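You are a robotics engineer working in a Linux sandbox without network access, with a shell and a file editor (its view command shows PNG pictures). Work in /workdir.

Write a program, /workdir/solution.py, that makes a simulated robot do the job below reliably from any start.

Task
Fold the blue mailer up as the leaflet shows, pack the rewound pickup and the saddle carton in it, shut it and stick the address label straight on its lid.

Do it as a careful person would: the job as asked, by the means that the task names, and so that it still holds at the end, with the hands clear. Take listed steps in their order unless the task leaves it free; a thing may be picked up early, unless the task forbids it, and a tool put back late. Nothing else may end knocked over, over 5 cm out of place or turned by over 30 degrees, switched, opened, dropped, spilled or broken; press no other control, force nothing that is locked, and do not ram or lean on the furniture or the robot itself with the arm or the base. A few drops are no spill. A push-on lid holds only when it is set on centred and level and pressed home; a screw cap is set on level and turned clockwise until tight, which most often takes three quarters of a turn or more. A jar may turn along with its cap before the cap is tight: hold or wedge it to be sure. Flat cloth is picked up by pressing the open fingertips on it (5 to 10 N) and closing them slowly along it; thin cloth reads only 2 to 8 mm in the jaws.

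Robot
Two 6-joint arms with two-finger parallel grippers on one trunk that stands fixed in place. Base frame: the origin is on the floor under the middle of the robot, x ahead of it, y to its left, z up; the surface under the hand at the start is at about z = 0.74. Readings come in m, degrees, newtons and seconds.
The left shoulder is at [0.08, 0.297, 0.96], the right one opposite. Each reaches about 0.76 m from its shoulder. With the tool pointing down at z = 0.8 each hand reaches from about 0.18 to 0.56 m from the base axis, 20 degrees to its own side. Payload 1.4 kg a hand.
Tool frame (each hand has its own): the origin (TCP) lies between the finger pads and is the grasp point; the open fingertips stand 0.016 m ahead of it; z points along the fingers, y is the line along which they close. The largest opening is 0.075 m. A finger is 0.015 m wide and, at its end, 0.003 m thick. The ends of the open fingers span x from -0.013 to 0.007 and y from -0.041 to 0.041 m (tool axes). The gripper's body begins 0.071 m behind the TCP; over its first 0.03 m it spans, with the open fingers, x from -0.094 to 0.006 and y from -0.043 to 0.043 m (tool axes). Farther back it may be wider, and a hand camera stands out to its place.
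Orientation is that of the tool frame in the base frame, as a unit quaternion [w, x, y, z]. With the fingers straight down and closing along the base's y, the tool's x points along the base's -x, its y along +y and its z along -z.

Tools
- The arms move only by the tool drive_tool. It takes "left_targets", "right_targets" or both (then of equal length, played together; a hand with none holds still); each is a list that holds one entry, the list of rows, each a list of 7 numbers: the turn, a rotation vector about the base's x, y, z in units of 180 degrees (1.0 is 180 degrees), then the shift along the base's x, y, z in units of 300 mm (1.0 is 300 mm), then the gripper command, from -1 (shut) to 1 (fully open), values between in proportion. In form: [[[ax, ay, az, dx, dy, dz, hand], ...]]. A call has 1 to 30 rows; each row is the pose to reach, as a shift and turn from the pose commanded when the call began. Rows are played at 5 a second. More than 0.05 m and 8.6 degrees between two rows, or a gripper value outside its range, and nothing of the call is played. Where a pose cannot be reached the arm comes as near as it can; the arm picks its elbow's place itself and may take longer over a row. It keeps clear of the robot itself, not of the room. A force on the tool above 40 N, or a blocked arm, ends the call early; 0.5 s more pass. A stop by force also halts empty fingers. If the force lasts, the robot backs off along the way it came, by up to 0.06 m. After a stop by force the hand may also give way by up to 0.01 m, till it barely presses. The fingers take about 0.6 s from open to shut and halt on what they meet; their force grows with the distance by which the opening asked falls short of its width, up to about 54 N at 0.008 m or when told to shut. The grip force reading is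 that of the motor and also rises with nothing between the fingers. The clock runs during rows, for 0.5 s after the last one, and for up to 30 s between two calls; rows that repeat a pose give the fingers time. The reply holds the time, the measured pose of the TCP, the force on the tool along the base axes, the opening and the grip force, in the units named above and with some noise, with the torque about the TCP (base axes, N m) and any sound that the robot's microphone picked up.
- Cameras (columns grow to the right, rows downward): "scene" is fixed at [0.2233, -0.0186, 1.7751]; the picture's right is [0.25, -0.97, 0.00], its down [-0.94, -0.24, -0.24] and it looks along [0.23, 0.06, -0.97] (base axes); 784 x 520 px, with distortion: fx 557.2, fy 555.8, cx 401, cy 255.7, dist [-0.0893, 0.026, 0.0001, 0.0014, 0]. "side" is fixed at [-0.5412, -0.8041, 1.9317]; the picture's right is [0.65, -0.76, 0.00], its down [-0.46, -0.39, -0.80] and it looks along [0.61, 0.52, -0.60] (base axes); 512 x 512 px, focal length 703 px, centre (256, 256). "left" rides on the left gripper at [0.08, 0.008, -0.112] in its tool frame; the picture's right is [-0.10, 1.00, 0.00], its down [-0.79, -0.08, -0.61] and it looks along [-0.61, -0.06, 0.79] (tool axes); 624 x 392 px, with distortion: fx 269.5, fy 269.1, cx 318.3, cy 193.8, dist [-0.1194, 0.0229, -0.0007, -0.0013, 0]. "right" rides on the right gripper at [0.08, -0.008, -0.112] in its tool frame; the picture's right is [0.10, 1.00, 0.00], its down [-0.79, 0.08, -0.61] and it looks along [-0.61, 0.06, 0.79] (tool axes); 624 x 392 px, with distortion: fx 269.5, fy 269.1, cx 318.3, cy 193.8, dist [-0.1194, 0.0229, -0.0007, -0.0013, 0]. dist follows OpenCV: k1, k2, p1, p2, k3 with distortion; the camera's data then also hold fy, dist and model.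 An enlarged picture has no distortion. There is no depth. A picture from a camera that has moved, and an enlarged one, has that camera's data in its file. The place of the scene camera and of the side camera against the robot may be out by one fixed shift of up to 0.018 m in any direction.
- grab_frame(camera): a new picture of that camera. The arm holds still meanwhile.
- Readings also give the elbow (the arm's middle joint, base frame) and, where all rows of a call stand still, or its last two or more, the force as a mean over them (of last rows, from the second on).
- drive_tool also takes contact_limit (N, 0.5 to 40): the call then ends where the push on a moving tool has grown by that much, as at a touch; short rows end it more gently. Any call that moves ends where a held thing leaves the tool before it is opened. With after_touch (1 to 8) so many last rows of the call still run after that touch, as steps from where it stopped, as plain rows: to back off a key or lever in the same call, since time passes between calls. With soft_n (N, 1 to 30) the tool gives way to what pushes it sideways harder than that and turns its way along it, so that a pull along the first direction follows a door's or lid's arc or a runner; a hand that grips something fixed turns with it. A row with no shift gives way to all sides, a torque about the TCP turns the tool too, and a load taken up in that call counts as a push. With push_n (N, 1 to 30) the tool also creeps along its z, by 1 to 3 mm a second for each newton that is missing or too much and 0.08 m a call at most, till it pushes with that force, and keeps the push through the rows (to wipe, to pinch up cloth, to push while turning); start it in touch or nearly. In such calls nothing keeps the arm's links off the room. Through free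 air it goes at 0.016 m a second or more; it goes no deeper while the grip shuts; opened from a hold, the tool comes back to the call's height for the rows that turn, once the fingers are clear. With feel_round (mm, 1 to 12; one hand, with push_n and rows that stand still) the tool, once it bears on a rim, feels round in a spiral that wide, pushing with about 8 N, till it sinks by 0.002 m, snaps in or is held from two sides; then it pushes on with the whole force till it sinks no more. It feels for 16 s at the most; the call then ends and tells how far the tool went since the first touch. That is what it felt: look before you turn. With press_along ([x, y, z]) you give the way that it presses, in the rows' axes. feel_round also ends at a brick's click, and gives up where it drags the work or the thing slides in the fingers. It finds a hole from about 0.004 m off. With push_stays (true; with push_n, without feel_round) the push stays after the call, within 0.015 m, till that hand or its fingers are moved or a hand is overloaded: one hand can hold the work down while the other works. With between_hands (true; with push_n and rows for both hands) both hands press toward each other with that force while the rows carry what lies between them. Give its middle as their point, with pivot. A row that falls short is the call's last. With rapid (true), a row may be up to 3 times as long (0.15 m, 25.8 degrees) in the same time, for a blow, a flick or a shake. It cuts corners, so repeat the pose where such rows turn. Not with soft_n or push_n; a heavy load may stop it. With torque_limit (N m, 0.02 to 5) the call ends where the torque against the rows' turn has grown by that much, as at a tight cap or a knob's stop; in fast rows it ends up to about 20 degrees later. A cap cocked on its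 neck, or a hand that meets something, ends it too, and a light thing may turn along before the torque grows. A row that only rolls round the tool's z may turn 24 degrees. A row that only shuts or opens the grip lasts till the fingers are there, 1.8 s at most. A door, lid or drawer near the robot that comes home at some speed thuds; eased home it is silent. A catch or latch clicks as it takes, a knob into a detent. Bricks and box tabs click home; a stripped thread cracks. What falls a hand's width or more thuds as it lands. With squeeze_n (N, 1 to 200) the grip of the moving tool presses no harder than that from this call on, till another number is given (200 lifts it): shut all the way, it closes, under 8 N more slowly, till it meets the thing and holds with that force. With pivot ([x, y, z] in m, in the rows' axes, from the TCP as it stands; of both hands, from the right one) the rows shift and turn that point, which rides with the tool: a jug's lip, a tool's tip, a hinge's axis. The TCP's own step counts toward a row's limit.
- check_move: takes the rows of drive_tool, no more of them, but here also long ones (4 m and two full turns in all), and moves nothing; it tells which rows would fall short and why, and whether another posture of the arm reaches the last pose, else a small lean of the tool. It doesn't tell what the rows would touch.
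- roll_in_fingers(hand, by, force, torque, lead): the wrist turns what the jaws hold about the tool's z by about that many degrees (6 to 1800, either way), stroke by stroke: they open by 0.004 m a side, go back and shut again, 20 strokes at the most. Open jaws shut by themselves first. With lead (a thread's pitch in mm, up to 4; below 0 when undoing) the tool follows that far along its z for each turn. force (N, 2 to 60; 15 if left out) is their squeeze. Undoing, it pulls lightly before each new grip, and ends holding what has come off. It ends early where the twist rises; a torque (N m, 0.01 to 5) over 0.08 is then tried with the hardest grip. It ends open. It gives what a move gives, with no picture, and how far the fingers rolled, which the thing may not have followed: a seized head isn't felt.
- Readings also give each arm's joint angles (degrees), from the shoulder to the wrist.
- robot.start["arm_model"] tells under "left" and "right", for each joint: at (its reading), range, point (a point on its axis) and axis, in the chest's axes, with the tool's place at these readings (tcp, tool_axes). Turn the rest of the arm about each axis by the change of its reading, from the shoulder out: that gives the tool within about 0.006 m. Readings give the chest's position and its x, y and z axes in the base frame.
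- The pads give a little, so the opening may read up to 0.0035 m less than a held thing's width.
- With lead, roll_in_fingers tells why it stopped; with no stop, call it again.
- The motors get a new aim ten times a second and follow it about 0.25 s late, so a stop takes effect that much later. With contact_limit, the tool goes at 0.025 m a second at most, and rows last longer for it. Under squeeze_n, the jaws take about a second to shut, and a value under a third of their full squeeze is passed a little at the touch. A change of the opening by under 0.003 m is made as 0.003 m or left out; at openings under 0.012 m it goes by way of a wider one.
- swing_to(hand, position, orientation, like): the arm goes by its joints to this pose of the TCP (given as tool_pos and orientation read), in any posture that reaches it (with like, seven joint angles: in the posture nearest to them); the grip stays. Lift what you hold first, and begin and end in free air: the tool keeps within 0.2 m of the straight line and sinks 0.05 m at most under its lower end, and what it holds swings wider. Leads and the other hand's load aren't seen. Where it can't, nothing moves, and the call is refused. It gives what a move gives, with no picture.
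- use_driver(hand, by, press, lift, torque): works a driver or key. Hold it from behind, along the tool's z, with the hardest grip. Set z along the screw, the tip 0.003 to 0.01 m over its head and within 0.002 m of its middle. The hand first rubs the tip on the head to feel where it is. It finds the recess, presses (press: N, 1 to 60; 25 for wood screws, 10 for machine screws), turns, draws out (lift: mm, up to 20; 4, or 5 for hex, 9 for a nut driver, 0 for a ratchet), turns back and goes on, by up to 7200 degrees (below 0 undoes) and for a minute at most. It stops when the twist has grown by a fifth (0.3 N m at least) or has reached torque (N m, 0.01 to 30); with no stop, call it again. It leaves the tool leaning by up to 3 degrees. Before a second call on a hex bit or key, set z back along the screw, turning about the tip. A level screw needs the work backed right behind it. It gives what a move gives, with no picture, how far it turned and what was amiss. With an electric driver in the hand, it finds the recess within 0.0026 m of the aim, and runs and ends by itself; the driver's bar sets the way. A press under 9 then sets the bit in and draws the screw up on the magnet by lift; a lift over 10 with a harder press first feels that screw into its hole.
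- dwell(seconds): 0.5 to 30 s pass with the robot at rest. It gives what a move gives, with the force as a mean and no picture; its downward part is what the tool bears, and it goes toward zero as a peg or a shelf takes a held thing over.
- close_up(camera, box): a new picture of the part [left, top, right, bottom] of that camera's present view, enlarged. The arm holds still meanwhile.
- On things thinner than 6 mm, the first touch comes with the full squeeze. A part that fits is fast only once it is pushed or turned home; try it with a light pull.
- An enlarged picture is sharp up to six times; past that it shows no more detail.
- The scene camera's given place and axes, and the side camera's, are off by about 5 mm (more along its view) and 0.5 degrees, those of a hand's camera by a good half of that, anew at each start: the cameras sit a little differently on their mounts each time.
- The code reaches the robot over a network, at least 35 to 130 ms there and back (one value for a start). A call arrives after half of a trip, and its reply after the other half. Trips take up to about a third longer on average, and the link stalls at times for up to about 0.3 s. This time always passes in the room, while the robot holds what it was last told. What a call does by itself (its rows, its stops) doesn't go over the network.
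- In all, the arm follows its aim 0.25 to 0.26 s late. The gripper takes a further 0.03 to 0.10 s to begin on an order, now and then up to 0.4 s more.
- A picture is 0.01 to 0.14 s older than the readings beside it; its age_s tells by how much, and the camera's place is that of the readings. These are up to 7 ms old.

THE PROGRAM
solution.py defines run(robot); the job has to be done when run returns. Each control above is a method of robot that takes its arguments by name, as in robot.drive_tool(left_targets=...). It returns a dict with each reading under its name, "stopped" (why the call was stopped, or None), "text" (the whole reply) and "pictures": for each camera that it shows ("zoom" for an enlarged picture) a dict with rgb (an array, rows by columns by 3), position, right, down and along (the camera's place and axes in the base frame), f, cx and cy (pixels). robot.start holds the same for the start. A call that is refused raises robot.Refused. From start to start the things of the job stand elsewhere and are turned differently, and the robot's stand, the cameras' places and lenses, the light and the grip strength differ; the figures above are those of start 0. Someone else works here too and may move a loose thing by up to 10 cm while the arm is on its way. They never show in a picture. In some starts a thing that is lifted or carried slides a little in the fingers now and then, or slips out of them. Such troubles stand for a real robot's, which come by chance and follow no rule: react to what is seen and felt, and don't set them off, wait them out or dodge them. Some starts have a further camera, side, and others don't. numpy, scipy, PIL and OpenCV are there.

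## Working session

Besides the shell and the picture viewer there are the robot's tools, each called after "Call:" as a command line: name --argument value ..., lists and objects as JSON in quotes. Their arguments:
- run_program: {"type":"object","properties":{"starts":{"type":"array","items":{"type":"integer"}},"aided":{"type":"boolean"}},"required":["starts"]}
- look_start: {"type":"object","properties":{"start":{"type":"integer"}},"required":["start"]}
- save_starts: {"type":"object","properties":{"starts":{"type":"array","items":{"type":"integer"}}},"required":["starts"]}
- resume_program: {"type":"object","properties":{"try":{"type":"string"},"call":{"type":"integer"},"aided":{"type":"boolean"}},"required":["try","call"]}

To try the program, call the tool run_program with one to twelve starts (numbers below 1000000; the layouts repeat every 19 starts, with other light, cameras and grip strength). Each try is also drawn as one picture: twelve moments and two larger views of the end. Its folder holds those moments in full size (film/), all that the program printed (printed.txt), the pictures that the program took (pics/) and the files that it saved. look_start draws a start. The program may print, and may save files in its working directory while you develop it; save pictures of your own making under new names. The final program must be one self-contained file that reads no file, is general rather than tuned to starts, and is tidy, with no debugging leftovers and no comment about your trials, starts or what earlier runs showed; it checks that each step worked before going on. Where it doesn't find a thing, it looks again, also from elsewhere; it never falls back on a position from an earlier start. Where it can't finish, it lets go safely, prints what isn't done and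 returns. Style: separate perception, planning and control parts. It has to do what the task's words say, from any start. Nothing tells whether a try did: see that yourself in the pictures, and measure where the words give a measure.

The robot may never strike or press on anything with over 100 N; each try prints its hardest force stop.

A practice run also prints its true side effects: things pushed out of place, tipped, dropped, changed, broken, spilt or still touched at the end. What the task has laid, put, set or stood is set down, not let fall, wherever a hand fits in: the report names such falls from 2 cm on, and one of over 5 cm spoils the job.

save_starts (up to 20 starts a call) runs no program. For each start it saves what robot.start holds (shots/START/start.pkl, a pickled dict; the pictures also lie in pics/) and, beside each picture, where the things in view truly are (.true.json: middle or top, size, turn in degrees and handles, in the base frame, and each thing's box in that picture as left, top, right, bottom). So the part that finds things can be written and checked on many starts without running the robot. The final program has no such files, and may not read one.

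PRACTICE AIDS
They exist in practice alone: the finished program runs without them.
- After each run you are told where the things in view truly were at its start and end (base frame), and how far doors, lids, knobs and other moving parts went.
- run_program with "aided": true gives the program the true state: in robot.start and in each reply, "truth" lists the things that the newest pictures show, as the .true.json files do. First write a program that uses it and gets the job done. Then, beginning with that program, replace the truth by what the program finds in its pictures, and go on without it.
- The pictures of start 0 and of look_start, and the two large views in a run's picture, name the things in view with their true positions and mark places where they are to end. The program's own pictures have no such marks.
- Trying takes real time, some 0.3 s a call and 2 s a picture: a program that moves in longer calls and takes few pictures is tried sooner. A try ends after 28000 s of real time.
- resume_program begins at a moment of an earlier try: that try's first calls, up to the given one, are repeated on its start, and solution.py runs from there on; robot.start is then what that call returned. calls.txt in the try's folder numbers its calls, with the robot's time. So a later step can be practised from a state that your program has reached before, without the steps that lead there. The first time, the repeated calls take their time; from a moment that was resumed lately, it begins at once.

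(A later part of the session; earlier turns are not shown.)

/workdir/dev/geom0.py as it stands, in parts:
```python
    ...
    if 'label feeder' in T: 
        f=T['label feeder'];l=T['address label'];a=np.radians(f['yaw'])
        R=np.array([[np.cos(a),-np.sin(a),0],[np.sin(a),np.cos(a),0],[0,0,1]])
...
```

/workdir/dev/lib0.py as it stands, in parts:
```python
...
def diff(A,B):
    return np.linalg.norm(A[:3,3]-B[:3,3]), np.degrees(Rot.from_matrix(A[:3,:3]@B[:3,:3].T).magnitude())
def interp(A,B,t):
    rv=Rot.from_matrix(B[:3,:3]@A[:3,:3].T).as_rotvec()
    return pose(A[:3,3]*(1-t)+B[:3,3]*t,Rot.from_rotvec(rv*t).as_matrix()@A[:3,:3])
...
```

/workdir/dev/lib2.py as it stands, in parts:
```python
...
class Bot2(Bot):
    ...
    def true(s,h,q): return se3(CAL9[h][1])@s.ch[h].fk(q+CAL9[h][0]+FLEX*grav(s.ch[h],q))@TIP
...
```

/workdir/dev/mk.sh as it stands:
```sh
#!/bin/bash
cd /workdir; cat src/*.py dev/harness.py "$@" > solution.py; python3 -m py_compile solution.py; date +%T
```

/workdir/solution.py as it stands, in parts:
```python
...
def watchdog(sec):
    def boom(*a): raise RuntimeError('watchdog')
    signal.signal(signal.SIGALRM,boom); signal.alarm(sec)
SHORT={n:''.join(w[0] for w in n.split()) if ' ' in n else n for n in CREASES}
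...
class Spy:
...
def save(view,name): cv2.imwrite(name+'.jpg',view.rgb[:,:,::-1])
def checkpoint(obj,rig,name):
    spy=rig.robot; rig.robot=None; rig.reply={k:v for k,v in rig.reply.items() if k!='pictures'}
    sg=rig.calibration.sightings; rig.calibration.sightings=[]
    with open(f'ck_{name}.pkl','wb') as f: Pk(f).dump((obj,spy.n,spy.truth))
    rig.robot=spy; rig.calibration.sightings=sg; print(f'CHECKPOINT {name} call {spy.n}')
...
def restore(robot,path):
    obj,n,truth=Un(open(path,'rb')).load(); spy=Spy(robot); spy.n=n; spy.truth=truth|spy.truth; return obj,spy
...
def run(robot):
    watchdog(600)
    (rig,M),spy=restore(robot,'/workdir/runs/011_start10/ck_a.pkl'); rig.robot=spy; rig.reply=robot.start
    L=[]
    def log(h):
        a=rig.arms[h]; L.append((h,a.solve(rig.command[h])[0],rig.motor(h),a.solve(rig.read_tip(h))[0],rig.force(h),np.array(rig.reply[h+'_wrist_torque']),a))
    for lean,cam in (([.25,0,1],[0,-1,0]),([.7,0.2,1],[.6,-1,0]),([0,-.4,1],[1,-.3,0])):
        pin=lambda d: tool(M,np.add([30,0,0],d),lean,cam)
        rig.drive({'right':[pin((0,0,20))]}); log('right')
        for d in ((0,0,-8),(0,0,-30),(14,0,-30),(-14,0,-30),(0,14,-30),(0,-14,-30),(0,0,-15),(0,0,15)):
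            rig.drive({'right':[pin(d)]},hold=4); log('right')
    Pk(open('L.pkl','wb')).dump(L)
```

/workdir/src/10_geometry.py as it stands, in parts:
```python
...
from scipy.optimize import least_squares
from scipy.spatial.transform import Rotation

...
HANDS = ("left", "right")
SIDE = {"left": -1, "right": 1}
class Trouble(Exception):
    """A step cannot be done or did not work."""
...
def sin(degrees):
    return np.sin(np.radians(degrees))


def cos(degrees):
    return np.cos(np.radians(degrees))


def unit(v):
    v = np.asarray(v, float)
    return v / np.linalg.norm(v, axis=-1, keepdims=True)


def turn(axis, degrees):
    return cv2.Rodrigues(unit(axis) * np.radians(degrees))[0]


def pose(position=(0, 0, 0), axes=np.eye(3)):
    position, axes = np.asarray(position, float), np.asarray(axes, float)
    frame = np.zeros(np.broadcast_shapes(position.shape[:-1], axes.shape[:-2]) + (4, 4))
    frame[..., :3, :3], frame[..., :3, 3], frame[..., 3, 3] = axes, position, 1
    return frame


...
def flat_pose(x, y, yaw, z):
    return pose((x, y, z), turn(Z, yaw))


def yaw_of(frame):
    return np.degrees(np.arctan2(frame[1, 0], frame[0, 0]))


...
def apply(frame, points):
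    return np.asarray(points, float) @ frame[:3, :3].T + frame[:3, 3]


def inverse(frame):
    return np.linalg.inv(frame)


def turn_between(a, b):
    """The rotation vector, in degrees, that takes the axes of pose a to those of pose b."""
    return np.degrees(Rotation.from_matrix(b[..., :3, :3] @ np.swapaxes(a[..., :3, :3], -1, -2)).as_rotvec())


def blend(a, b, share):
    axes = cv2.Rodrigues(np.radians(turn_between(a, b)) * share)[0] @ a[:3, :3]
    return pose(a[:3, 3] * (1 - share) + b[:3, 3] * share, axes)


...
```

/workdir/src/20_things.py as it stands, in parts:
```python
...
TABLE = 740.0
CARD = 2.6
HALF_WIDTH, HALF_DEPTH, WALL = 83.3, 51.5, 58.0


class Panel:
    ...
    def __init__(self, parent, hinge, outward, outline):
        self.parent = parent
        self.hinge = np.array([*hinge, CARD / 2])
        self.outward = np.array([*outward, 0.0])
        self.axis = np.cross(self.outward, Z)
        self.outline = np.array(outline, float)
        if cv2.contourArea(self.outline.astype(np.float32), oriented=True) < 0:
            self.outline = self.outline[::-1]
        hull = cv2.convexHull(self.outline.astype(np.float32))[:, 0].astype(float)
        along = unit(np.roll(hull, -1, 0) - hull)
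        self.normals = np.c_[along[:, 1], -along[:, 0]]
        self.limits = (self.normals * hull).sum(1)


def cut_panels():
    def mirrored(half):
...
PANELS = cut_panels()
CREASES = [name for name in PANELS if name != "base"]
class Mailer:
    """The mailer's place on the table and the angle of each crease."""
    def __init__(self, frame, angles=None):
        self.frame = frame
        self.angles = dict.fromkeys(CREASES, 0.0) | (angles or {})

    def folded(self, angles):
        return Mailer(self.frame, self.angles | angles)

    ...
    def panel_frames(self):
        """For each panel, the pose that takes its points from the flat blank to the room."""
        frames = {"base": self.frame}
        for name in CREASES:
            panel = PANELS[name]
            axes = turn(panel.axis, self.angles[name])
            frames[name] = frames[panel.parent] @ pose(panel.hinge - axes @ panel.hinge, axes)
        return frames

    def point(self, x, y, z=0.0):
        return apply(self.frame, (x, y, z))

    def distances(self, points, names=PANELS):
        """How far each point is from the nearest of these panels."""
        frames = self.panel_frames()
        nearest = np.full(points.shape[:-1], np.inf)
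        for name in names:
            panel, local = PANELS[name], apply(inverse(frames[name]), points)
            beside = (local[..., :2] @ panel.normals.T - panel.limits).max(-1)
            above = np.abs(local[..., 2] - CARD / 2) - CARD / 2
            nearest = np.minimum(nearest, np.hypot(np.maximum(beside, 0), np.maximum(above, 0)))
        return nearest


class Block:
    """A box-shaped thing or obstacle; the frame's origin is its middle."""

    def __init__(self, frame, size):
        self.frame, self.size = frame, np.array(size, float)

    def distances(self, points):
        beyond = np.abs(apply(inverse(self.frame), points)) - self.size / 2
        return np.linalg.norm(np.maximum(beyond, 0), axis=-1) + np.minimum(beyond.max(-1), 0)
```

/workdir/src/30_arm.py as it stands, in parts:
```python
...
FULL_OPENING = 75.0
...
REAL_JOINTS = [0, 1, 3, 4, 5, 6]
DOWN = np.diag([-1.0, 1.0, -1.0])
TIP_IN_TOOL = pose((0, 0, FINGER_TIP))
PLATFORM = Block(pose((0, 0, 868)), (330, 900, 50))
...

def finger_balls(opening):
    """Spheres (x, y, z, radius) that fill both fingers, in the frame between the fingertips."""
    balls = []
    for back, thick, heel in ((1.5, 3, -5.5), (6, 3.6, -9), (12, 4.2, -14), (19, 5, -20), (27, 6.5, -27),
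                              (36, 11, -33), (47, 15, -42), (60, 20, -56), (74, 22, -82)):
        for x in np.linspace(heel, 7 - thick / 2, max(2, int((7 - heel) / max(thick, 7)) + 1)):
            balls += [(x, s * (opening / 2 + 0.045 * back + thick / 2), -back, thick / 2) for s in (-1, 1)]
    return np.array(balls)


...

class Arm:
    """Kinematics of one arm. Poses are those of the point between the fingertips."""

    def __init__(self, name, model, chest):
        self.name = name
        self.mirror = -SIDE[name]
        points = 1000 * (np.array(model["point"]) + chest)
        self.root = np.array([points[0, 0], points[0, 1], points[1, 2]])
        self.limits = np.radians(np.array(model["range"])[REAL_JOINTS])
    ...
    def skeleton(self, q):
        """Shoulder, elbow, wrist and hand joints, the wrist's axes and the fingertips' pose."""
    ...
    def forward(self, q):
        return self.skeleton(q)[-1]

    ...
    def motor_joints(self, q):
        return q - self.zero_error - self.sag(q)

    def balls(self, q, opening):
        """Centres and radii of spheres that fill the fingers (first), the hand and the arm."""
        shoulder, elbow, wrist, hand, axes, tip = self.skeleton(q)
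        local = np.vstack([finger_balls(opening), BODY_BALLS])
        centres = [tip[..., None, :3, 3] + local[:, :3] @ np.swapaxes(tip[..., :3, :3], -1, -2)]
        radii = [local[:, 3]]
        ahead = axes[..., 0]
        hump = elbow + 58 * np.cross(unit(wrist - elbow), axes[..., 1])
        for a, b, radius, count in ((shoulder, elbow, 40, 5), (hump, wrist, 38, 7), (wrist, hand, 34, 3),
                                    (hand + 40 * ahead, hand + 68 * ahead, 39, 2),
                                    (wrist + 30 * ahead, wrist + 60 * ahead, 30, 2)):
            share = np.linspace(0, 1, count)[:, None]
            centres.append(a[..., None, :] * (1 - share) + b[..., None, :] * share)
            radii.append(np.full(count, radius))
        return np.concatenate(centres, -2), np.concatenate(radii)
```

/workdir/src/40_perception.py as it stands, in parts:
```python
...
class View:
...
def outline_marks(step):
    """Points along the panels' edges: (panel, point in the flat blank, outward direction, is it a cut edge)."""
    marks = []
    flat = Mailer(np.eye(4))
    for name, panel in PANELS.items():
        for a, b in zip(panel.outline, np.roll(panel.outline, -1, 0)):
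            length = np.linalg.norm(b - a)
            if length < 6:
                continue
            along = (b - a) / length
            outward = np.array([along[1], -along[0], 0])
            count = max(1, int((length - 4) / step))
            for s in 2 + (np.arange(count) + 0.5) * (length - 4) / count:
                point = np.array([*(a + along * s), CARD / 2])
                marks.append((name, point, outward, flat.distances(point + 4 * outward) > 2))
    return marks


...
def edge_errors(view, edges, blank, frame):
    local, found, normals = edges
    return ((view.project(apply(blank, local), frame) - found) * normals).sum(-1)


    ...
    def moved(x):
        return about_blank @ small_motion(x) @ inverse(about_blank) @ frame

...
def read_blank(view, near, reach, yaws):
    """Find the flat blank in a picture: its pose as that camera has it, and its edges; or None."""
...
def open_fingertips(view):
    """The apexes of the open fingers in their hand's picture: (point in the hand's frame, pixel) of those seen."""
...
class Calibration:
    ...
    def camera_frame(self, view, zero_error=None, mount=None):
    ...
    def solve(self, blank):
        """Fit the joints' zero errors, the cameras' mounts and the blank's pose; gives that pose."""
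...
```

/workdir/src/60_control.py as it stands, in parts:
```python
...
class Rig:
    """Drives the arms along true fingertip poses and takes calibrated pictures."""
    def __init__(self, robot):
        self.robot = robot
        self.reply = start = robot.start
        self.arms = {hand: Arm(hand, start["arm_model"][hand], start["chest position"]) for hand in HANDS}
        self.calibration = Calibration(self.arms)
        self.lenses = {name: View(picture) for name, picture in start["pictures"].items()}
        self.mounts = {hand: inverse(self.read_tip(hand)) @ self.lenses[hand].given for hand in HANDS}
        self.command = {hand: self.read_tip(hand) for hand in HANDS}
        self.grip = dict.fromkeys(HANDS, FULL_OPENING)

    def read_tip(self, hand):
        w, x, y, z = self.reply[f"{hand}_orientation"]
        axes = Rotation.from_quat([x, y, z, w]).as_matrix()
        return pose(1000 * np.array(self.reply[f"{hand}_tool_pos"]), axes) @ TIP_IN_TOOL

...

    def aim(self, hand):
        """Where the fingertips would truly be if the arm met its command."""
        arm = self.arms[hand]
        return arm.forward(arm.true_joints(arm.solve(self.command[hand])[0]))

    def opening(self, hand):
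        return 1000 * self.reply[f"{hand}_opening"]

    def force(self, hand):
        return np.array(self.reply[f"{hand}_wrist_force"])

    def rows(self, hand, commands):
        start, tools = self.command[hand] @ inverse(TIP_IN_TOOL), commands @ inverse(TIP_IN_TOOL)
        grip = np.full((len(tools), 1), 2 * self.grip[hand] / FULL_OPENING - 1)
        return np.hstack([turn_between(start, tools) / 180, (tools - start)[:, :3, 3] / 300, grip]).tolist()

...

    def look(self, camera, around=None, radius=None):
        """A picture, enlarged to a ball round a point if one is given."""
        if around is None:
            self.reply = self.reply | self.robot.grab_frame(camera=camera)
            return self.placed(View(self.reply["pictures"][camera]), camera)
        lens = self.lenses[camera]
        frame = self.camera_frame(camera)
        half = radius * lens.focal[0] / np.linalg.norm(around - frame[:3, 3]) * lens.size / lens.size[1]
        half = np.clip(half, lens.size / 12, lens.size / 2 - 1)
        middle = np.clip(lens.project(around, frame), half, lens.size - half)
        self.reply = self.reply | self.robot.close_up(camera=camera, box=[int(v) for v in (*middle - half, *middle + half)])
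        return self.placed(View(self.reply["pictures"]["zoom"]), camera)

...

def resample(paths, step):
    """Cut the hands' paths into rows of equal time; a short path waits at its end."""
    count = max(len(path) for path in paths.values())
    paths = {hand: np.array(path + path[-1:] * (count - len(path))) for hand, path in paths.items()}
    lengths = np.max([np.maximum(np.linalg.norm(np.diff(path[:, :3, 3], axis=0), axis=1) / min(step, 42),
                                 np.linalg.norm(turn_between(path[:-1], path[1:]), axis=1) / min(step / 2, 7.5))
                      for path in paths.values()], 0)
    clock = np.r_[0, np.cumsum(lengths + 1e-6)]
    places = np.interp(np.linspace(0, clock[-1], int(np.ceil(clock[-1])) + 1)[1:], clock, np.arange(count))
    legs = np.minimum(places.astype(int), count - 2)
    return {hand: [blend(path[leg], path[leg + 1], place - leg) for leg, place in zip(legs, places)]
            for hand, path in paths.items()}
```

```bash
cd /workdir
python3 - <<'E'
p='src/10_geometry.py'; s=open(p).read()
s=s.replace("from scipy.spatial.transform","from scipy.sparse.csgraph import dijkstra\nfrom scipy.spatial.transform")
open(p,'w').write(s)

p='src/20_things.py'; s=open(p).read()
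s=s.replace('''        self.limits = (self.normals * hull).sum(1)
''','''        self.limits = (self.normals * hull).sum(1)
        on_crease = np.abs((self.outline - hinge) @ outward) < 1
        self.stiffness = 0.021 * np.ptp(self.outline[on_crease] @ self.axis[:2]) if parent else 0.0
''')
s=s.replace('''HALF_WIDTH, HALF_DEPTH, WALL = 83.3, 51.5, 58.0
''','''HALF_WIDTH, HALF_DEPTH, WALL = 83.3, 51.5, 58.0
FULL_FOLD = 141.0
''')
a=s.index('    def distances(self, points, names=PANELS):'); b=s.index('class Block:')
s=s[:a]+'''    def direction(self, x, y, z=0.0):
        return self.frame[:3, :3] @ (x, y, z)

    def torque(self, name, angle):
        """What it takes, in N mm, to bend a crease from where it rests to this angle."""
        return PANELS[name].stiffness * np.clip(angle - self.angles[name] + 3, 0, angle / 2 + 6)

    def sprung_back(self, angles, held=False):
        """The mailer after creases were bent to these angles and let go: they keep about half."""
        share = 0.58 if held else 0.52
        return self.folded({name: max(self.angles[name], share * angle - 3) for name, angle in angles.items()})

    def distances(self, points, names=PANELS, within=np.inf):
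        """How far each point is from the nearest of these panels; exact up to the given distance."""
        frames = self.panel_frames()
        nearest = np.full(len(points), np.inf, points.dtype)
        for name in names:
            panel, frame = PANELS[name], frames[name].astype(points.dtype)
            above = np.abs(points @ frame[:3, 2] - frame[:3, 3] @ frame[:3, 2] - CARD / 2) - CARD / 2
            near = np.flatnonzero(above < within)
            flat = frame[:3, :2].T @ (points[near] - frame[:3, 3]).T
            beside = (panel.normals.astype(points.dtype) @ flat - panel.limits.astype(points.dtype)[:, None]).max(0)
            nearest[near] = np.minimum(nearest[near], np.hypot(np.maximum(beside, 0), np.maximum(above[near], 0)))
        return nearest


class Block:
    """A box-shaped thing or obstacle; the frame's origin is its middle."""

    def __init__(self, frame, size):
        self.frame, self.size = frame, np.array(size, float)

    def distances(self, points):
        frame = self.frame.astype(points.dtype)
        beyond = np.abs(frame[:3, :3].T @ (points - frame[:3, 3]).T) - self.size.astype(points.dtype)[:, None] / 2
        return np.sqrt((np.maximum(beyond, 0) ** 2).sum(0)) + np.minimum(beyond.max(0), 0)
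'''
open(p,'w').write(s)

p='src/40_perception.py'; s=open(p).read()
s=s.replace("flat.distances(point + 4 * outward) > 2","flat.distances(point[None] + 4 * outward)[0] > 2")
open(p,'w').write(s)

p='src/30_arm.py'; s=open(p).read()
s=s.replace('''DOWN = np.diag''','''JOINT_STIFFNESS = np.array([78e3, 78e3, 78e3, 11e3, 11e3, 11e3])
DOWN = np.diag''')
a=s.index('def finger_balls'); b=s.index('class Arm:')
s=s[:a]+'''def finger_balls():
    """Spheres (x, y, z, radius) that fill both shut fingers, in the frame between the fingertips."""
    balls = []
    for back, thick, heel in ((1.5, 3, -5.5), (6, 3.6, -9), (12, 4.2, -14), (19, 5, -20), (27, 6.5, -27),
                              (36, 11, -33), (47, 15, -42), (60, 20, -56), (74, 22, -82)):
        for x in np.linspace(heel, 7 - thick / 2, max(2, int((7 - heel) / max(thick, 7)) + 1)):
            balls += [(x, s * (0.045 * back + thick / 2), -back, thick / 2) for s in (-1, 1)]
    return balls


FINGER_BALLS = finger_balls()
HAND_BALLS = np.array(FINGER_BALLS
                      + [(x, y, -104, 15) for x in np.linspace(-81, -7, 4) for y in np.linspace(-30, 30, 4)]
                      + [(-44, 0, -z, 32) for z in (135, 160, 181)] + [(-84, 0, -130, 14)]
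                      + [(x, 0, -139, 8) for x in (0, 20, 40, 60)] + [(87, 0, -138, 22)])
SPREAD = np.sign(HAND_BALLS[:, 1]) * (np.arange(len(HAND_BALLS)) < len(FINGER_BALLS)) / 2
LINKS = ((40, 5), (38, 7), (34, 3), (39, 2), (30, 2))
BALL_RADII = np.concatenate([HAND_BALLS[:, 3]] + [np.full(count, radius) for radius, count in LINKS]).astype(np.float32)
BALL_BACK = np.r_[-HAND_BALLS[:, 2], np.full(len(BALL_RADII) - len(HAND_BALLS), 200)].astype(np.float32)


'''+s[b:]
a=s.index('    def balls(self, q, opening):')
s=s[:a]+'''    def lead(self, q, force):
        """How far the motors must aim beyond these angles for the fingertips to press with a force."""
        moves = self.forward(q + 1e-4 * np.eye(6))[:, :3, 3] - self.forward(q)[:3, 3]
        return moves @ force / 1e-4 / JOINT_STIFFNESS

    def balls(self, q, opening):
        """Centres of the spheres (BALL_RADII) that fill the fingers, the hand and the arm."""
        shoulder, elbow, wrist, hand, axes, tip = self.skeleton(q)
        local = HAND_BALLS[:, :3] + np.multiply.outer(opening, SPREAD)[..., None] * Y
        centres = [tip[..., None, :3, 3] + local @ np.swapaxes(tip[..., :3, :3], -1, -2)]
        ahead = axes[..., 0]
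        hump = elbow + 58 * np.cross(unit(wrist - elbow), axes[..., 1])
        ends = ((shoulder, elbow), (hump, wrist), (wrist, hand), (hand + 40 * ahead, hand + 68 * ahead),
                (wrist + 30 * ahead, wrist + 60 * ahead))
        for (a, b), (_, count) in zip(ends, LINKS):
            share = np.linspace(0, 1, count)[:, None]
            centres.append(a[..., None, :] * (1 - share) + b[..., None, :] * share)
        return np.concatenate(centres, -2).astype(np.float32)
'''
open(p,'w').write(s)
E
cat > src/50_planning.py <<'E'
# ======================================================================================
# Planning: clearances, the hand's attitude along a stroke, routes through free air
# ======================================================================================

CLEAR = np.minimum(2 + 0.08 * BALL_BACK, 11)
CLEAR_IN_TOUCH = np.where(BALL_BACK < 10, -99, np.minimum(0.07 * BALL_BACK - 2, 6))
CLEAR_OF_ROBOT = 14.0
AMPLE = 25.0


class Stop:
    """A station of a stroke: the poses that may serve, and what the hand does and meets there."""

    def __init__(self, poses, mailer, opening=0.0, force=(0, 0, 0), touch=(), ignore=(), cost=0.0, speed=50.0):
        self.poses = np.reshape(poses, (-1, 4, 4))
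        self.cost = cost + np.zeros(len(self.poses))
        self.mailer, self.touch, self.ignore = mailer, touch, ignore
        self.opening, self.force, self.speed = opening, np.array(force, float), speed
        self.pose = self.poses[0]


class Room:
    """What the arms have to keep clear of, besides the mailer and each other."""

    def __init__(self):
        self.blocks = {}

    def slack(self, balls, mailer, touch=(), ignore=(), others=None):
        """For each posture, how much more room its spheres have than they need (AMPLE at most)."""
        points = balls.reshape(-1, 3)
        radii, clear, in_touch = (np.tile(a, len(balls)) for a in (BALL_RADII, CLEAR, CLEAR_IN_TOUCH))
        lowest = points[:, 2] - radii - clear
        slack = np.minimum(points[:, 2] - radii - TABLE - (in_touch if "table" in touch else clear), AMPLE)

        def limit(top, distances, needed):
            low = np.flatnonzero(lowest < top + AMPLE)
            slack[low] = np.minimum(slack[low], distances(points[low], radii[low]) - radii[low] - needed[low])

        limit(PLATFORM.top, lambda at, _: PLATFORM.distances(at), np.maximum(clear, CLEAR_OF_ROBOT))
        for name, block in self.blocks.items():
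            if name not in ignore:
                limit(block.top, lambda at, _: block.distances(at), in_touch if name in touch else clear)
        for touched, needed in ((True, in_touch), (False, clear)):
            names = [name for name in PANELS if (name in touch) == touched and name not in ignore]
            limit(mailer.top(), lambda at, r: mailer.distances(at, names, r + AMPLE + 11), needed)
        slack = slack.reshape(len(balls), -1).min(1)
        if others is not None:
            free = np.flatnonzero(slack > -4)
            slack[free] = np.minimum(slack[free], gaps(balls[free], others) - CLEAR_OF_ROBOT)
        return slack


def gaps(balls, others):
    """The least distance between each posture's spheres and those of the other arm's postures."""
    coarse = (BALL_BACK > 30) | (np.arange(len(BALL_BACK)) % 6 == 0)
    mine, radii = balls[:, coarse] - others[0, 0], BALL_RADII[coarse]
    least = np.full(len(balls), np.inf)
    for other in others[:, coarse] - others[0, 0]:
        low, high = (other - radii[:, None]).min(0), (other + radii[:, None]).max(0)
        near = (np.maximum(low - mine, mine - high).max(-1) < radii + CLEAR_OF_ROBOT + AMPLE)
        points = mine[near]
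        squares = (points ** 2).sum(1) + (other ** 2).sum(1)[:, None] - 2 * other @ points.T
        distances = np.full(near.shape, np.inf, np.float32)
        distances[near] = (np.sqrt(np.maximum(squares, 0)) - radii[:, None]).min(0, initial=np.inf)
        least = np.minimum(least, (distances - radii).min(1))
    return least


def rate(arm, room, stop, chosen, others):
    """The cost of some of a stop's poses: its own, and more near joint limits and obstacles."""
    q, joint_slack = arm.solve(stop.poses[chosen])
    cost = stop.cost[chosen] + np.where(joint_slack < 4, np.inf, np.maximum(16 - joint_slack, 0) ** 2 / 60)
    open_ = np.flatnonzero(np.isfinite(cost))
    if len(open_):
        slack = room.slack(arm.balls(q[open_], stop.opening), stop.mailer, stop.touch, stop.ignore, others)
        cost[open_] += np.where(slack < -3, np.inf, np.maximum(10 - slack, 0) ** 2 / 60 + np.maximum(-slack, 0) * 2)
    return cost


def plan_stroke(arm, room, stops, others=None):
    """Choose a pose at each stop so that the hand keeps clear and turns little; gives the cost."""
    trail, total, before = [], None, None
    for stop in stops:
        axes = stop.poses[:, :3, :3].reshape(-1, 9).astype(np.float32)
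        if before is None:
            best, came = np.zeros(len(axes)), np.zeros(len(axes), int)
        else:
            squares = np.maximum(3 - axes @ before.T, 0) * 3283
            through = np.where(squares < 33 ** 2, squares / 500 + np.sqrt(squares) / 40, np.inf) + total
            best, came = through.min(1), through.argmin(1)
        chosen = np.flatnonzero(np.isfinite(best + stop.cost))
        cost = best[chosen] + rate(arm, room, stop, chosen, others)
        keep = np.argsort(cost)[:min(np.isfinite(cost).sum(), 700)]
        if not len(keep):
            return np.inf
        chosen, total = chosen[keep], cost[keep].astype(np.float32)
        trail.append((chosen, came[chosen]))
        before = axes[chosen]
    place = 0
    for stop, (chosen, came) in zip(stops[::-1], trail[::-1]):
        stop.pose, place = stop.poses[chosen[place]], came[place]
    return float(total[0]) / len(stops)


def plan_route(arm, room, mailer, start, goal, others):
    """A way through free air between two (pose, opening) pairs, as stops; slow where it is narrow."""
    def state(tip, opening):
        return np.r_[arm.solve(tip)[0], opening]

    def slack(states):
        return room.slack(arm.balls(states[:, :6], states[:, 6]), mailer, others=others)

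    def places(states):
        return arm.forward(states[:, :6])[:, :3, 3]

    def leg(a, b):
        states = a + (b - a) * np.linspace(0, 1, int(np.linalg.norm((b - a) * weights) / 7) + 2)[:, None]
        from_ends = np.linalg.norm(places(states)[:, None] - places(ends), axis=-1)
        needed = np.minimum((np.minimum(end_slack, 6) - 1.5 + 0.15 * from_ends).min(1), 6)
        room_left = slack(states)
        return (states, room_left) if (room_left >= needed).all() else None

    weights = np.array([380, 380, 330, 240, 190, 110, 0.6])
    ends = np.array([state(*start), state(*goal)])
    end_slack = slack(ends)
    random = np.random.default_rng(0)
    nodes = list(ends)
    for (tip, opening), away in itertools.product((start, goal), (20, 50, 100, 170)):
        for way in (-tip[:3, 2], Z, unit(Z - tip[:3, 2]), unit(Z + arm.mirror * Y), unit(Z - X)):
            nodes.append(state(pose(tip[:3, 3] + away * way, tip[:3, :3]), opening))
    spots = random.uniform((250, 60, 880), (480, 400, 1060), (60, 3)) * (1, arm.mirror, 1)
    nodes += [state(natural_pose(arm, spot, *random.normal(0, (20, 20, 50))), goal[1]) for spot in spots]
    nodes = np.array(nodes)
    usable = (arm.solve(arm.forward(nodes[:, :6]))[1] > 3) & (slack(nodes) > 1)
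    nodes = nodes[usable | (np.arange(len(nodes)) < 2)]
    lengths = np.linalg.norm((nodes[:, None] - nodes) * weights, axis=-1) + 25
    legs = {}
    for _ in range(400):
        before = dijkstra(lengths, indices=1, return_predecessors=True)[1]
        if before[0] < 0:
            break
        way = [0]
        for _ in nodes:
            way += [before[way[-1]]] * int(way[-1] != 1)
        for pair in zip(way, way[1:]):
            if pair not in legs:
                legs[pair] = leg(*nodes[list(pair)])
            if legs[pair] is None:
                lengths[pair] = lengths[pair[::-1]] = 0
                break
        else:
            stops = []
            for states, room_left in (legs[pair] for pair in zip(way, way[1:])):
                speeds = np.clip(50 + 9 * np.array([room_left[max(i - 5, 0):i + 6].min() for i in range(len(states))]), 45, 260)
                speeds[-2:] = np.minimum(speeds[-2:], 60)
                stops += [Stop(tip, mailer, opening, speed=speed)
                          for tip, opening, speed in zip(arm.forward(states[:, :6]), states[:, 6], speeds)][1:]
            return stops
    raise Trouble(f"no free way for the {arm.name} arm")


def natural_pose(arm, position, pitch=0.0, sideways=0.0, roll=0.0):
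    """Fingers down in the arm's own plane, then pitched outward, swung sideways and rolled."""
    heading = np.degrees(np.arctan2(*(np.asarray(position)[:2] - arm.root[:2])[::-1]))
    return pose(position, turn(Z, heading) @ turn(Y, -pitch) @ turn(X, sideways) @ turn(Z, roll) @ DOWN)


E
cat > src/55_strokes.py <<'E'
# ======================================================================================
# Planning: the strokes that fold the card
# ======================================================================================

def all_attitudes():
    """The hand's axes for every lean up to 60 degrees and every roll."""
    leans = [np.eye(3)] + [turn((cos(way), sin(way), 0), 12 * ring) for ring in range(1, 6)
                           for way in np.arange(0, 360, 360 / (8, 12, 16, 24, 24)[ring - 1])]
    return np.array([lean @ turn(Z, roll) @ DOWN for lean in leans for roll in np.arange(0, 360, 22.5)])


ATTITUDES = all_attitudes()
LEANS = np.degrees(np.arccos(-ATTITUDES[:, 2, 2]))
LIFT_OPENING = 36.0


def tip_poses(mailer, point, *normals):
    """Poses of the shut fingers whose tip rests, at a point, on planes with these normals."""
    axes = mailer.frame[:3, :3] @ ATTITUDES
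    return pose(point + sum((np.abs(normal @ axes) @ (6.5, 3, 0))[:, None] * normal for normal in normals), axes)


def pinch_attitudes(mailer, closing, lean, pitches):
    """Axes of a hand that closes along a level direction, leaning against it and pitched about it."""
    closing = mailer.direction(*closing)
    across = np.cross(closing, Z)
    return np.array([turn(across, lean) @ turn(closing, pitch) @ np.c_[-sign * across, sign * closing, -Z]
                     for sign in (1, -1) for pitch in pitches])


def pad_poses(point, axes, inward, opening):
    """Poses that put the end of the outer finger's pad at a point."""
    closing = axes[:, :, 1] * np.sign(axes[:, :, 1] @ inward)[:, None]
    return pose(point + closing * opening / 2 + 6.5 * np.abs(axes[:, 2, :1]) * Z, axes)


def push_stop(mailer, panel, point, force=0.0, gap=0.0, touch=(), **more):
    """The shut fingers on a panel's outer face, at a point of the flat blank."""
    frame = mailer.panel_frames()[panel]
    poses = tip_poses(mailer, apply(frame, (*point, -gap)), -frame[:3, 2])
    return Stop(poses, mailer, force=force * frame[:3, 2], touch=(panel, *touch), **{"cost": LEANS ** 2 / 4000} | more)


def lift_stroke(mailer, panel, edge, shares, angles):
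    """Press the inside of a finger against a side edge and draw it up by friction.

    The creases in shares bend with it, each by its share of the angles."""
    inward = -PANELS[panel].outward
    pitches = np.arange(-24, 25, 8)
    axes = pinch_attitudes(mailer, inward, 11, pitches)
    inward = mailer.direction(*inward)
    common = dict(opening=LIFT_OPENING, cost=np.tile(pitches ** 2 / 200, 2), touch=("table", *shares))

    def stop(state, shift, force, speed):
        frame = state.panel_frames()[panel]
        poses = pad_poses(apply(frame, (*edge, 0)) + shift, axes, inward, LIFT_OPENING)
        return Stop(poses, state, force=force, speed=speed, **common)

    stops = [stop(mailer, 22 * Z - 5 * inward, 0 * Z, 50), stop(mailer, -5 * inward, -1.5 * Z, 30),
             stop(mailer, 0 * Z, 5 * inward - 0.7 * Z, 25)]
    for angle in angles:
        state = mailer.folded({name: share * angle for name, share in shares.items()})
        frame = state.panel_frames()[panel]
        along = -frame[:3, :3] @ PANELS[panel].outward
        press = np.interp(angle * sum(shares.values()), (15, 45), (5, 2))
        stops.append(stop(state, 0 * Z, press * along + 1.2 * frame[:3, 2], 20))
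    rested = mailer.sprung_back({name: share * angles[-1] for name, share in shares.items()})
    last = stop(state, 22 * Z - 8 * inward, 0 * Z, 50)
    last.mailer = rested
    return stops + [last]


def wall_stroke(mailer, wall, side, top):
    """Slip the shut fingers under an ear, on under the front or back wall, and turn that up to an angle."""
    s, w, radius = SIDE[side], 1 if wall == "back" else -1, 45.0
    ear, first = f"{side} {wall} ear", mailer.angles[wall]
    y = w * (HALF_DEPTH + radius)
    stops = []

    def add(angle, x, force, gap=0.0, speed=45):
        state = mailer.folded({wall: angle})
        stop = push_stop(state, wall, (s * x, y), force, gap, touch=("table", "lid"), ignore=(ear,), speed=speed)
        inner = state.panel_frames()[wall][:3, 2]
        rise = np.degrees(np.arcsin(-stop.poses[:, :3, 2] @ inner))
        outward = -stop.poses[:, :3, 2] @ mailer.direction(s, 0)
        stop.cost += np.where((rise > 45) | (rise > -15) & (outward < 0.55), np.inf, np.maximum(rise + 15, 0) ** 2 / 600)
        stops.append(stop)
        return stop

    if first < 8:
        for x, height, speed in ((142, 22, 50), (140, 1.0, 30), (115, 1.0, 40), (88, 1.0, 30)):
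            stop = add(0, x, 0, speed=speed)
            stop.poses = tip_poses(mailer, mailer.point(s * x, y, height), Z)
            stop.ignore = (ear, wall)
        stop.force = mailer.direction(-1.5 * s, 0)
        angles = [6, 13, 22, *np.arange(35, top - 5, 15), top]
    else:
        for x in (142, 105, 72):
            add(first, x, 0, gap=10)
        angles = [*np.arange(first, top - 5, 15), top]
    for angle in angles:
        x = np.interp(angle, (6, 22, 80, 125), (83, 70, 68, 45))
        stop = add(angle, x, mailer.torque(wall, angle) / radius + 1.5 * (angle == FULL_FOLD))
        stop.force = stop.force + mailer.direction(-1.5 * s, 0) * (angle < 15)
    peak = len(stops)
    rest = mailer.sprung_back({wall: top}, held=True).angles[wall]
    for angle in np.linspace(top, rest, 4)[1:]:
        add(angle, np.interp(angle, (80, 125), (68, 45)), 0, speed=70)
    for x in (80, 142):
        add(rest, x, 0, gap=12, speed=70)
    return stops, peak


def pin_stops(mailer, spots, force, opening=0.0):
    """Stops above and on the card for a hand that holds it down; spots are (x, y, cost)."""
    level = np.abs(ATTITUDES[:, 2, 1]) < 0.02 if opening else LEANS < 50
    cost = np.concatenate([LEANS[level] ** 2 / 1200 + extra for _, _, extra in spots])
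    poses = np.concatenate([tip_poses(mailer, mailer.point(x, y, CARD), Z)[level] for x, y, _ in spots])
    flat = [name for name in PANELS if abs(mailer.panel_frames()[name][2, 2]) > 0.995]
    return Stop(poses, mailer, opening, -force * Z, ("table", *flat), cost=cost, speed=30)


def plan_pin(arm, room, stop, states, others):
    """Choose a pinning pose that is clear of the other arm and of the mailer in all its states."""
    order = np.argsort(stop.cost)
    best = np.inf
    for first in range(0, len(order), 400):
        chosen = order[first:first + 400]
        if stop.cost[chosen[0]] > best:
            break
        cost = rate(arm, room, stop, chosen, others)
        for state in states:
            chosen, cost = chosen[np.isfinite(cost)], cost[np.isfinite(cost)]
            later = Stop(stop.poses[chosen], state, stop.opening, touch=stop.touch, cost=stop.cost[chosen])
            cost = np.maximum(cost, rate(arm, room, later, np.arange(len(chosen)), None))
        if cost.min(initial=np.inf) < best:
            best, stop.pose = cost.min(), stop.poses[chosen[cost.argmin()]]
    return best


E
python3 - <<'E'
p='/workdir/src/20_things.py'; s=open(p).read()
s=s.replace('''    def direction(self''','''    def top(self):
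        frames = self.panel_frames()
        return max((panel.outline @ frames[name][2, :2]).max() + frames[name][2, 3] for name, panel in PANELS.items()) + CARD

    def direction(self''')
s=s.replace('''        self.frame, self.size = frame, np.array(size, float)
''','''        self.frame, self.size = frame, np.array(size, float)
        self.top = frame[2, 3] + np.abs(frame[2, :3]) @ self.size / 2
''')
s=s.replace('''        self.angles = dict.fromkeys(CREASES, 0.0) | (angles or {})
''','''        self.angles = dict.fromkeys(CREASES, 0.0) | (angles or {})
        self.frames = None
''')
s=s.replace('''        frames = {"base": self.frame}
        for name in CREASES:
            panel = PANELS[name]
            axes = turn(panel.axis, self.angles[name])
            frames[name] = frames[panel.parent] @ pose(panel.hinge - axes @ panel.hinge, axes)
        return frames
''','''        if self.frames is None:
            self.frames = {"base": self.frame}
            for name in CREASES:
                panel = PANELS[name]
                axes = turn(panel.axis, self.angles[name])
                self.frames[name] = self.frames[panel.parent] @ pose(panel.hinge - axes @ panel.hinge, axes)
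        return self.frames
''')
open(p,'w').write(s+'\n\n')

p='/workdir/src/60_control.py'; s=open(p).read()
a=s.index('    def aim(self, hand):'); b=s.index('    def opening(self')
s=s[:a]+s[b:]
s=s.replace('''        self.grip = dict.fromkeys(HANDS, FULL_OPENING)
''','''        self.grip = dict.fromkeys(HANDS, FULL_OPENING)
        self.sounds = []
''')
a=s.index('    def rows(self'); b=s.index('    def look(self')
s=s[:a]+'''    def balls(self, hand):
        return self.arms[hand].balls(self.arms[hand].solve(self.tip(hand))[0][None], self.opening(hand))

    def commanded(self, hand, stop):
        """The pose to command so that the fingertips truly come to a stop's pose and press with its force."""
        arm = self.arms[hand]
        q, slack = arm.solve(stop.pose)
        if slack < -12:
            raise Trouble(f"a pose is out of the {hand} arm's reach")
        return arm.forward(arm.motor_joints(q) + (arm.lead(q, stop.force) if stop.force.any() else 0))

    def follow(self, hand, stops, hold=1, **options):
        """Move a hand through stops; gives False if the robot cut the move short."""
        poses = np.array([self.command[hand]] + [self.commanded(hand, stop) for stop in stops])
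        grips = np.array([self.grip[hand]] + [stop.opening for stop in stops])
        steps = np.array([stop.speed for stop in stops]) / 5
        clock = np.r_[0, np.cumsum(1e-6 + np.max([
            np.linalg.norm(np.diff(poses[:, :3, 3], axis=0), axis=1) / np.minimum(steps, 42),
            np.linalg.norm(turn_between(poses[:-1], poses[1:]), axis=1) / np.minimum(steps * 0.6, 7.5),
            np.abs(np.diff(grips)) / (2 * steps)], 0))]
        times = np.linspace(0, clock[-1], int(np.ceil(clock[-1])) + 1)[1:]
        places = np.interp(np.r_[times, [clock[-1]] * hold], clock, np.arange(len(poses)))
        legs = np.minimum(places.astype(int), len(poses) - 2)
        grips = np.interp(places, np.arange(len(poses)), grips)
        poses = np.array([blend(poses[leg], poses[leg + 1], place - leg) for leg, place in zip(legs, places)])
        for first in range(0, len(poses), 30):
            part, grip = poses[first:first + 30], grips[first:first + 30]
            start, tools = self.command[hand] @ inverse(TIP_IN_TOOL), part @ inverse(TIP_IN_TOOL)
            rows = np.c_[turn_between(start, tools) / 180, (tools - start)[:, :3, 3] / 300, 2 * grip / FULL_OPENING - 1]
            self.reply = self.robot.drive_tool(**{f"{hand}_targets": [rows.tolist()]}, **options)
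            self.command[hand], self.grip[hand] = part[-1], grip[-1]
            if self.reply["stopped"] or "out of reach" in self.reply["text"]:
                self.command[hand] = self.read_tip(hand)
                return False
        return True

    def wait(self, seconds):
        self.reply = self.robot.dwell(seconds=seconds)

'''+s[b:]
s=s[:s.index('def resample')]
open(p,'w').write(s)
E
cat > dev/cal.py <<'E'
CALIBRATION_POSES = [(0, 0, 0, 0, 170), (25, 30, 80, -30, 110), (-20, -30, 70, 30, 120), (30, -25, -20, 0, 100),
                     (-15, 30, -70, 20, 120), (20, 0, -100, -20, 130), (-25, 0, 20, 40, 90), (35, 10, 110, 0, 90)]
OTHER={'left':'right','right':'left'}
class Job:
    def __init__(s,robot):
        s.rig=Rig(Spy(robot)); s.room=Room(); s.mailer=Mailer(pose((300,0,TABLE))); s.pinned={}
    def go(s,hand,goal,opening):
        rig=s.rig; t=time.time()
        route=plan_route(rig.arms[hand],s.room,s.mailer,(rig.tip(hand),rig.opening(hand)),(goal,opening),rig.balls(OTHER[hand]))
        if time.time()-t>1.5: print('route',round(time.time()-t,1))
        return rig.follow(hand,route)
    def park(s,hand,opening=0): s.go(hand,natural_pose(s.rig.arms[hand],(300,-SIDE[hand]*430,1000)),opening)
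    def calibrate(s):
        rig=s.rig; cal=rig.calibration
        for h in HANDS: s.park(h,75)
        v=rig.look('scene'); blank,edges=read_blank(v,(330,0),240,np.arange(-150,-29,3))
        v=rig.look('scene',apply(blank,(0,60,0)),260); blank,edges=read_blank(v,blank[:2,3],9,[yaw_of(blank)]); cal.sightings.append((v,edges))
        s.mailer=Mailer(blank); s.scene0=rig.look('scene')
        for h in HANDS:
            arm=rig.arms[h]
            for pitch,side,roll,x,z in CALIBRATION_POSES:
                for k in np.arange(1,0,-0.1):
                    p=apply(blank,(x,30,z+40*(1-k))); p[0]=max(p[0],300+40*(1-k))
                    T=natural_pose(arm,p,k*pitch,k*side*SIDE[h],k*roll*SIDE[h]); q,slack=arm.solve(T); c=arm.balls(q[None],75)
                    if slack>4 and s.room.slack(c,s.mailer)[0]>8 and (c[0,:,2]-BALL_RADII).min()>TABLE+60: break
                else: print('skip'); continue
                s.go(h,T,75); v=rig.look(h)
                cal.fingertips[h]+=[(v,*f) for f in open_fingertips(v)]
                got=read_blank(v,blank[:2,3],45,yaw_of(blank)+np.arange(-8,9,2))
                if got is None: print('none'); continue
                cal.sightings.append((v,got[1]))
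            s.park(h)
        t=time.time(); blank=cal.solve(blank); s.mailer=Mailer(blank); s.fix=blank@inverse(rig.robot.frame())
        print('cal',[round(float(np.std(edge_errors(v,e,blank,cal.camera_frame(v)))),1) for v,e in cal.sightings])
        for h in HANDS:
            print(h,np.degrees(rig.arms[h].zero_error),cal.mounts[h]); cal.fingertips[h]=[]
        print(cal.mounts['scene'],blank[:2,3],yaw_of(blank),'truth',(inverse(blank)@rig.robot.frame())[:2,3],yaw_of(inverse(blank)@rig.robot.frame()))
    def truth_blocks(s):
        T=s.rig.robot.truth
        for n in ('rewound pickup','saddle carton'):
            t=T[n]; s.room.blocks[n]=Block(s.fix@flat_pose(*np.array(t['centre'][:2])*1000,t['yaw'],748),np.array(t['size'])*1000)
        t=T['address label']; s.room.blocks['feeder']=Block(s.fix@flat_pose(*np.array(t['centre'][:2])*1000,t['yaw'],777.5)@pose((0,30.7,0)),(120,142,75))
    def sync(s,cam='scene',name=None,move=True):
        v=s.rig.look('scene',s.mailer.point(0,20,40),230) if cam=='scene' else s.rig.look(cam)
        if name: save(v,name)
        spy=s.rig.robot; F=s.fix@spy.frame(); d=inverse(s.mailer.frame)@F
        if move and (np.linalg.norm(d[:2,3])>1.6 or abs(yaw_of(d))>1.1): s.mailer=s.mailer.moved(F); print('  moved',d[:2,3],round(yaw_of(d),1))
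        s.mailer=s.mailer.folded({k:a for k,a in spy.angles().items() if k in spy.fresh})
    def show(s,tag,hand,stop=None):
        rig=s.rig; spy=rig.robot; I=inverse(s.mailer.frame); T=I@rig.tip(hand); m=I@s.fix@spy.frame()
        e=I[:3,:3]@(rig.tip(hand)-stop.pose)[:3,3] if stop else ''
        print(f'[{spy.n}] {tag:8s}{hand[0]}{np.round(T[:3,3]).astype(int)} e{e} F{I[:3,:3]@rig.force(hand)} M{np.round(m[:2,3]).astype(int)}y{yaw_of(m):.0f}t{spy.truth["blue mailer"]["tilt"]}'.replace('  ',' ').replace('[ ','['),
              ' '.join(f'{SHORT[k]}={a:.0f}' for k,a in spy.angles().items() if k in spy.fresh and abs(a-s.mailer.angles[k])>1.5))
    def attitude(s,stops):
        I=inverse(s.mailer.frame); f=lambda v: f'{np.degrees(np.arctan2(v[1],v[0])):.0f}'
        o=[f'{np.degrees(np.arccos(-T[2,2])):.0f}@{f(-T[:3,2])}c{f(T[:3,0])}' for T in (I@x.pose for x in stops)]
        return ' '.join(x if i==0 or x!=o[i-1] else '.' for i,x in enumerate(o))
    def unpin(s,hand):
        if hand in s.pinned:
            p=s.pinned.pop(hand); s.rig.follow(hand,[Stop(p.pose,s.mailer,p.opening,speed=40),Stop(pose(15*Z)@p.pose,s.mailer,p.opening)])
    def prepare(s,hand,stops,pin):
        rig=s.rig; arm=rig.arms[hand]; o=OTHER[hand]; t=time.time(); s.unpin(hand)
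        c=plan_stroke(arm,s.room,stops); assert np.isfinite(c),'no stroke'
        swept=arm.balls(arm.solve(np.array([x.pose for x in stops]))[0],np.array([x.opening for x in stops]))
        pc=plan_pin(rig.arms[o],s.room,pin,[x.mailer for x in stops[2::2]],swept[::2]); assert np.isfinite(pc),'no pin'
        print(f'plan {time.time()-t:.1f}s cost {c:.1f}',s.attitude(stops),f'| pin {pc:.1f}',apply(inverse(s.mailer.frame),pin.pose[:3,3]),s.attitude([pin]))
        old=s.pinned.get(o)
        if old is None or np.abs(old.pose-pin.pose).max()>0.01:
            s.unpin(o)
            if gaps(rig.balls(hand),rig.arms[o].balls(rig.arms[o].solve(pin.pose)[0][None],pin.opening))[0]<25: s.park(hand)
            s.go(o,pose(15*Z)@pin.pose,pin.opening); rig.follow(o,[Stop(pin.pose,s.mailer,pin.opening,-Z,speed=30),pin]); s.pinned[o]=pin; s.show('pin',o,pin)
        s.go(hand,stops[0].pose,stops[0].opening)
    def play(s,hand,stops,tag='',every=1):
        for i in range(0,len(stops),every):
            part=stops[i:i+every]; s.rig.follow(hand,part); s.show(f'{tag}{i+len(part)-1}',hand,part[-1])
def resume(robot,path):
    job,spy=restore(robot,'/workdir/runs/'+path); job.rig.robot=spy; job.rig.reply=robot.start; return job
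E
cat > dev/e15.py <<'E'
def run(robot):
    watchdog(900)
    j=Job(robot); j.calibrate(); j.truth_blocks(); checkpoint(j,j.rig,'cal')
    j.sync()
    pin=pin_stops(j.mailer,[(x,y,abs(x-20)/30+abs(y-10)/30) for x in (20,35,50) for y in (-10,10)],18)
    st=lift_stroke(j.mailer,'left back ear',(-127.5,76),{'left back ear':1},(6,14,24,34,42))
    j.prepare('left',st,pin); j.sync('left'); j.play('left',st[1:],'lift'); j.sync('left','a')
    checkpoint(j,j.rig,'ear')
    st,peak=wall_stroke(j.mailer,'back','left',100)
    j.prepare('left',st,pin); j.sync('left','b'); j.play('left',st[1:peak],'wall'); j.sync('left','c',move=False); j.rig.wait(8); j.play('left',st[peak:],'out',2); j.sync('scene','d')
    checkpoint(j,j.rig,'back')
E
dev/mk.sh dev/cal.py dev/e15.py
cat > dev/fake.py <<'E'
class Fake:
    """Perfect tracking, no physics, no pictures."""
    def __init__(s,n):
        import glob
        s.start=pickle.load(open(f'/workdir/shots/{n}/start.pkl','rb')); t={}
        for f in glob.glob(f'/workdir/shots/{n}/pics/*.true.json'):
            for x in json.load(open(f)): t[x['name']]=x
        s.start['truth']=list(t.values()); s.r={k:v for k,v in s.start.items() if k not in('pictures','truth')}; s.r['text']=''; s.rows=0
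    def drive_tool(s,**kw):
        for h in HANDS:
            if h+'_targets' in kw:
                rows=np.array(kw[h+'_targets'][0]); s.rows+=len(rows); r=rows[-1]; w,x,y,z=s.r[h+'_orientation']
                q=(Rotation.from_rotvec(r[:3]*np.pi)*Rotation.from_quat([x,y,z,w])).as_quat()
                s.r=s.r|{h+'_orientation':[q[3],*q[:3]],h+'_tool_pos':np.array(s.r[h+'_tool_pos'])+r[3:6]*.3,h+'_opening':(r[6]+1)*.0375}
        return s.r
    def dwell(s,seconds): s.rows+=5*seconds; return s.r
def fake_job(n):
    j=Job(Fake(n)); j.mailer=Mailer(j.rig.robot.frame()); j.fix=np.eye(4); j.truth_blocks()
    for h in HANDS: j.park(h)
    return j
E
cat > /tmp/t.py <<'E'
exec(open('/workdir/solution.py').read()); exec(open('/workdir/dev/fake.py').read())
print({k:round(p.stiffness,2) for k,p in PANELS.items()})
j=fake_job(10)
pin=pin_stops(j.mailer,[(x,y,abs(x-20)/30+abs(y-10)/30) for x in (20,35,50) for y in (-10,10)],18)
st=lift_stroke(j.mailer,'left back ear',(-127.5,76),{'left back ear':1},(6,14,24,34,42))
j.prepare('left',st,pin); j.rig.follow('left',st); j.mailer=st[-1].mailer
st,peak=wall_stroke(j.mailer,'back','left',100)
j.prepare('left',st,pin); print(j.rig.robot.robot.rows/5)
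E
python3 /tmp/t.py
```

```text
20:43:52
{'base': 0.0, 'front': np.float64(3.36), 'back': np.float64(3.36), 'lid': np.float64(3.05), 'tuck': np.float64(2.83), 'left front ear': np.float64(1.1), 'left back ear': np.float64(1.1), 'left outer': np.float64(2.22), 'left top': np.float64(2.05), 'left inner': np.float64(2.03), 'left wing': np.float64(1.89), 'right front ear': np.float64(1.1), 'right back ear': np.float64(1.1), 'right outer': np.float64(2.22), 'right top': np.float64(2.05), 'right inner': np.float64(2.03), 'right wing': np.float64(1.89)}Traceback (most recent call last):
  File "/tmp/t.py", line 3, in <module>
    j=fake_job(10)
  File "<string>", line 18, in fake_job
  File "<string>", line 7, in __init__
TypeError: string indices must be integers, not 'str'
```

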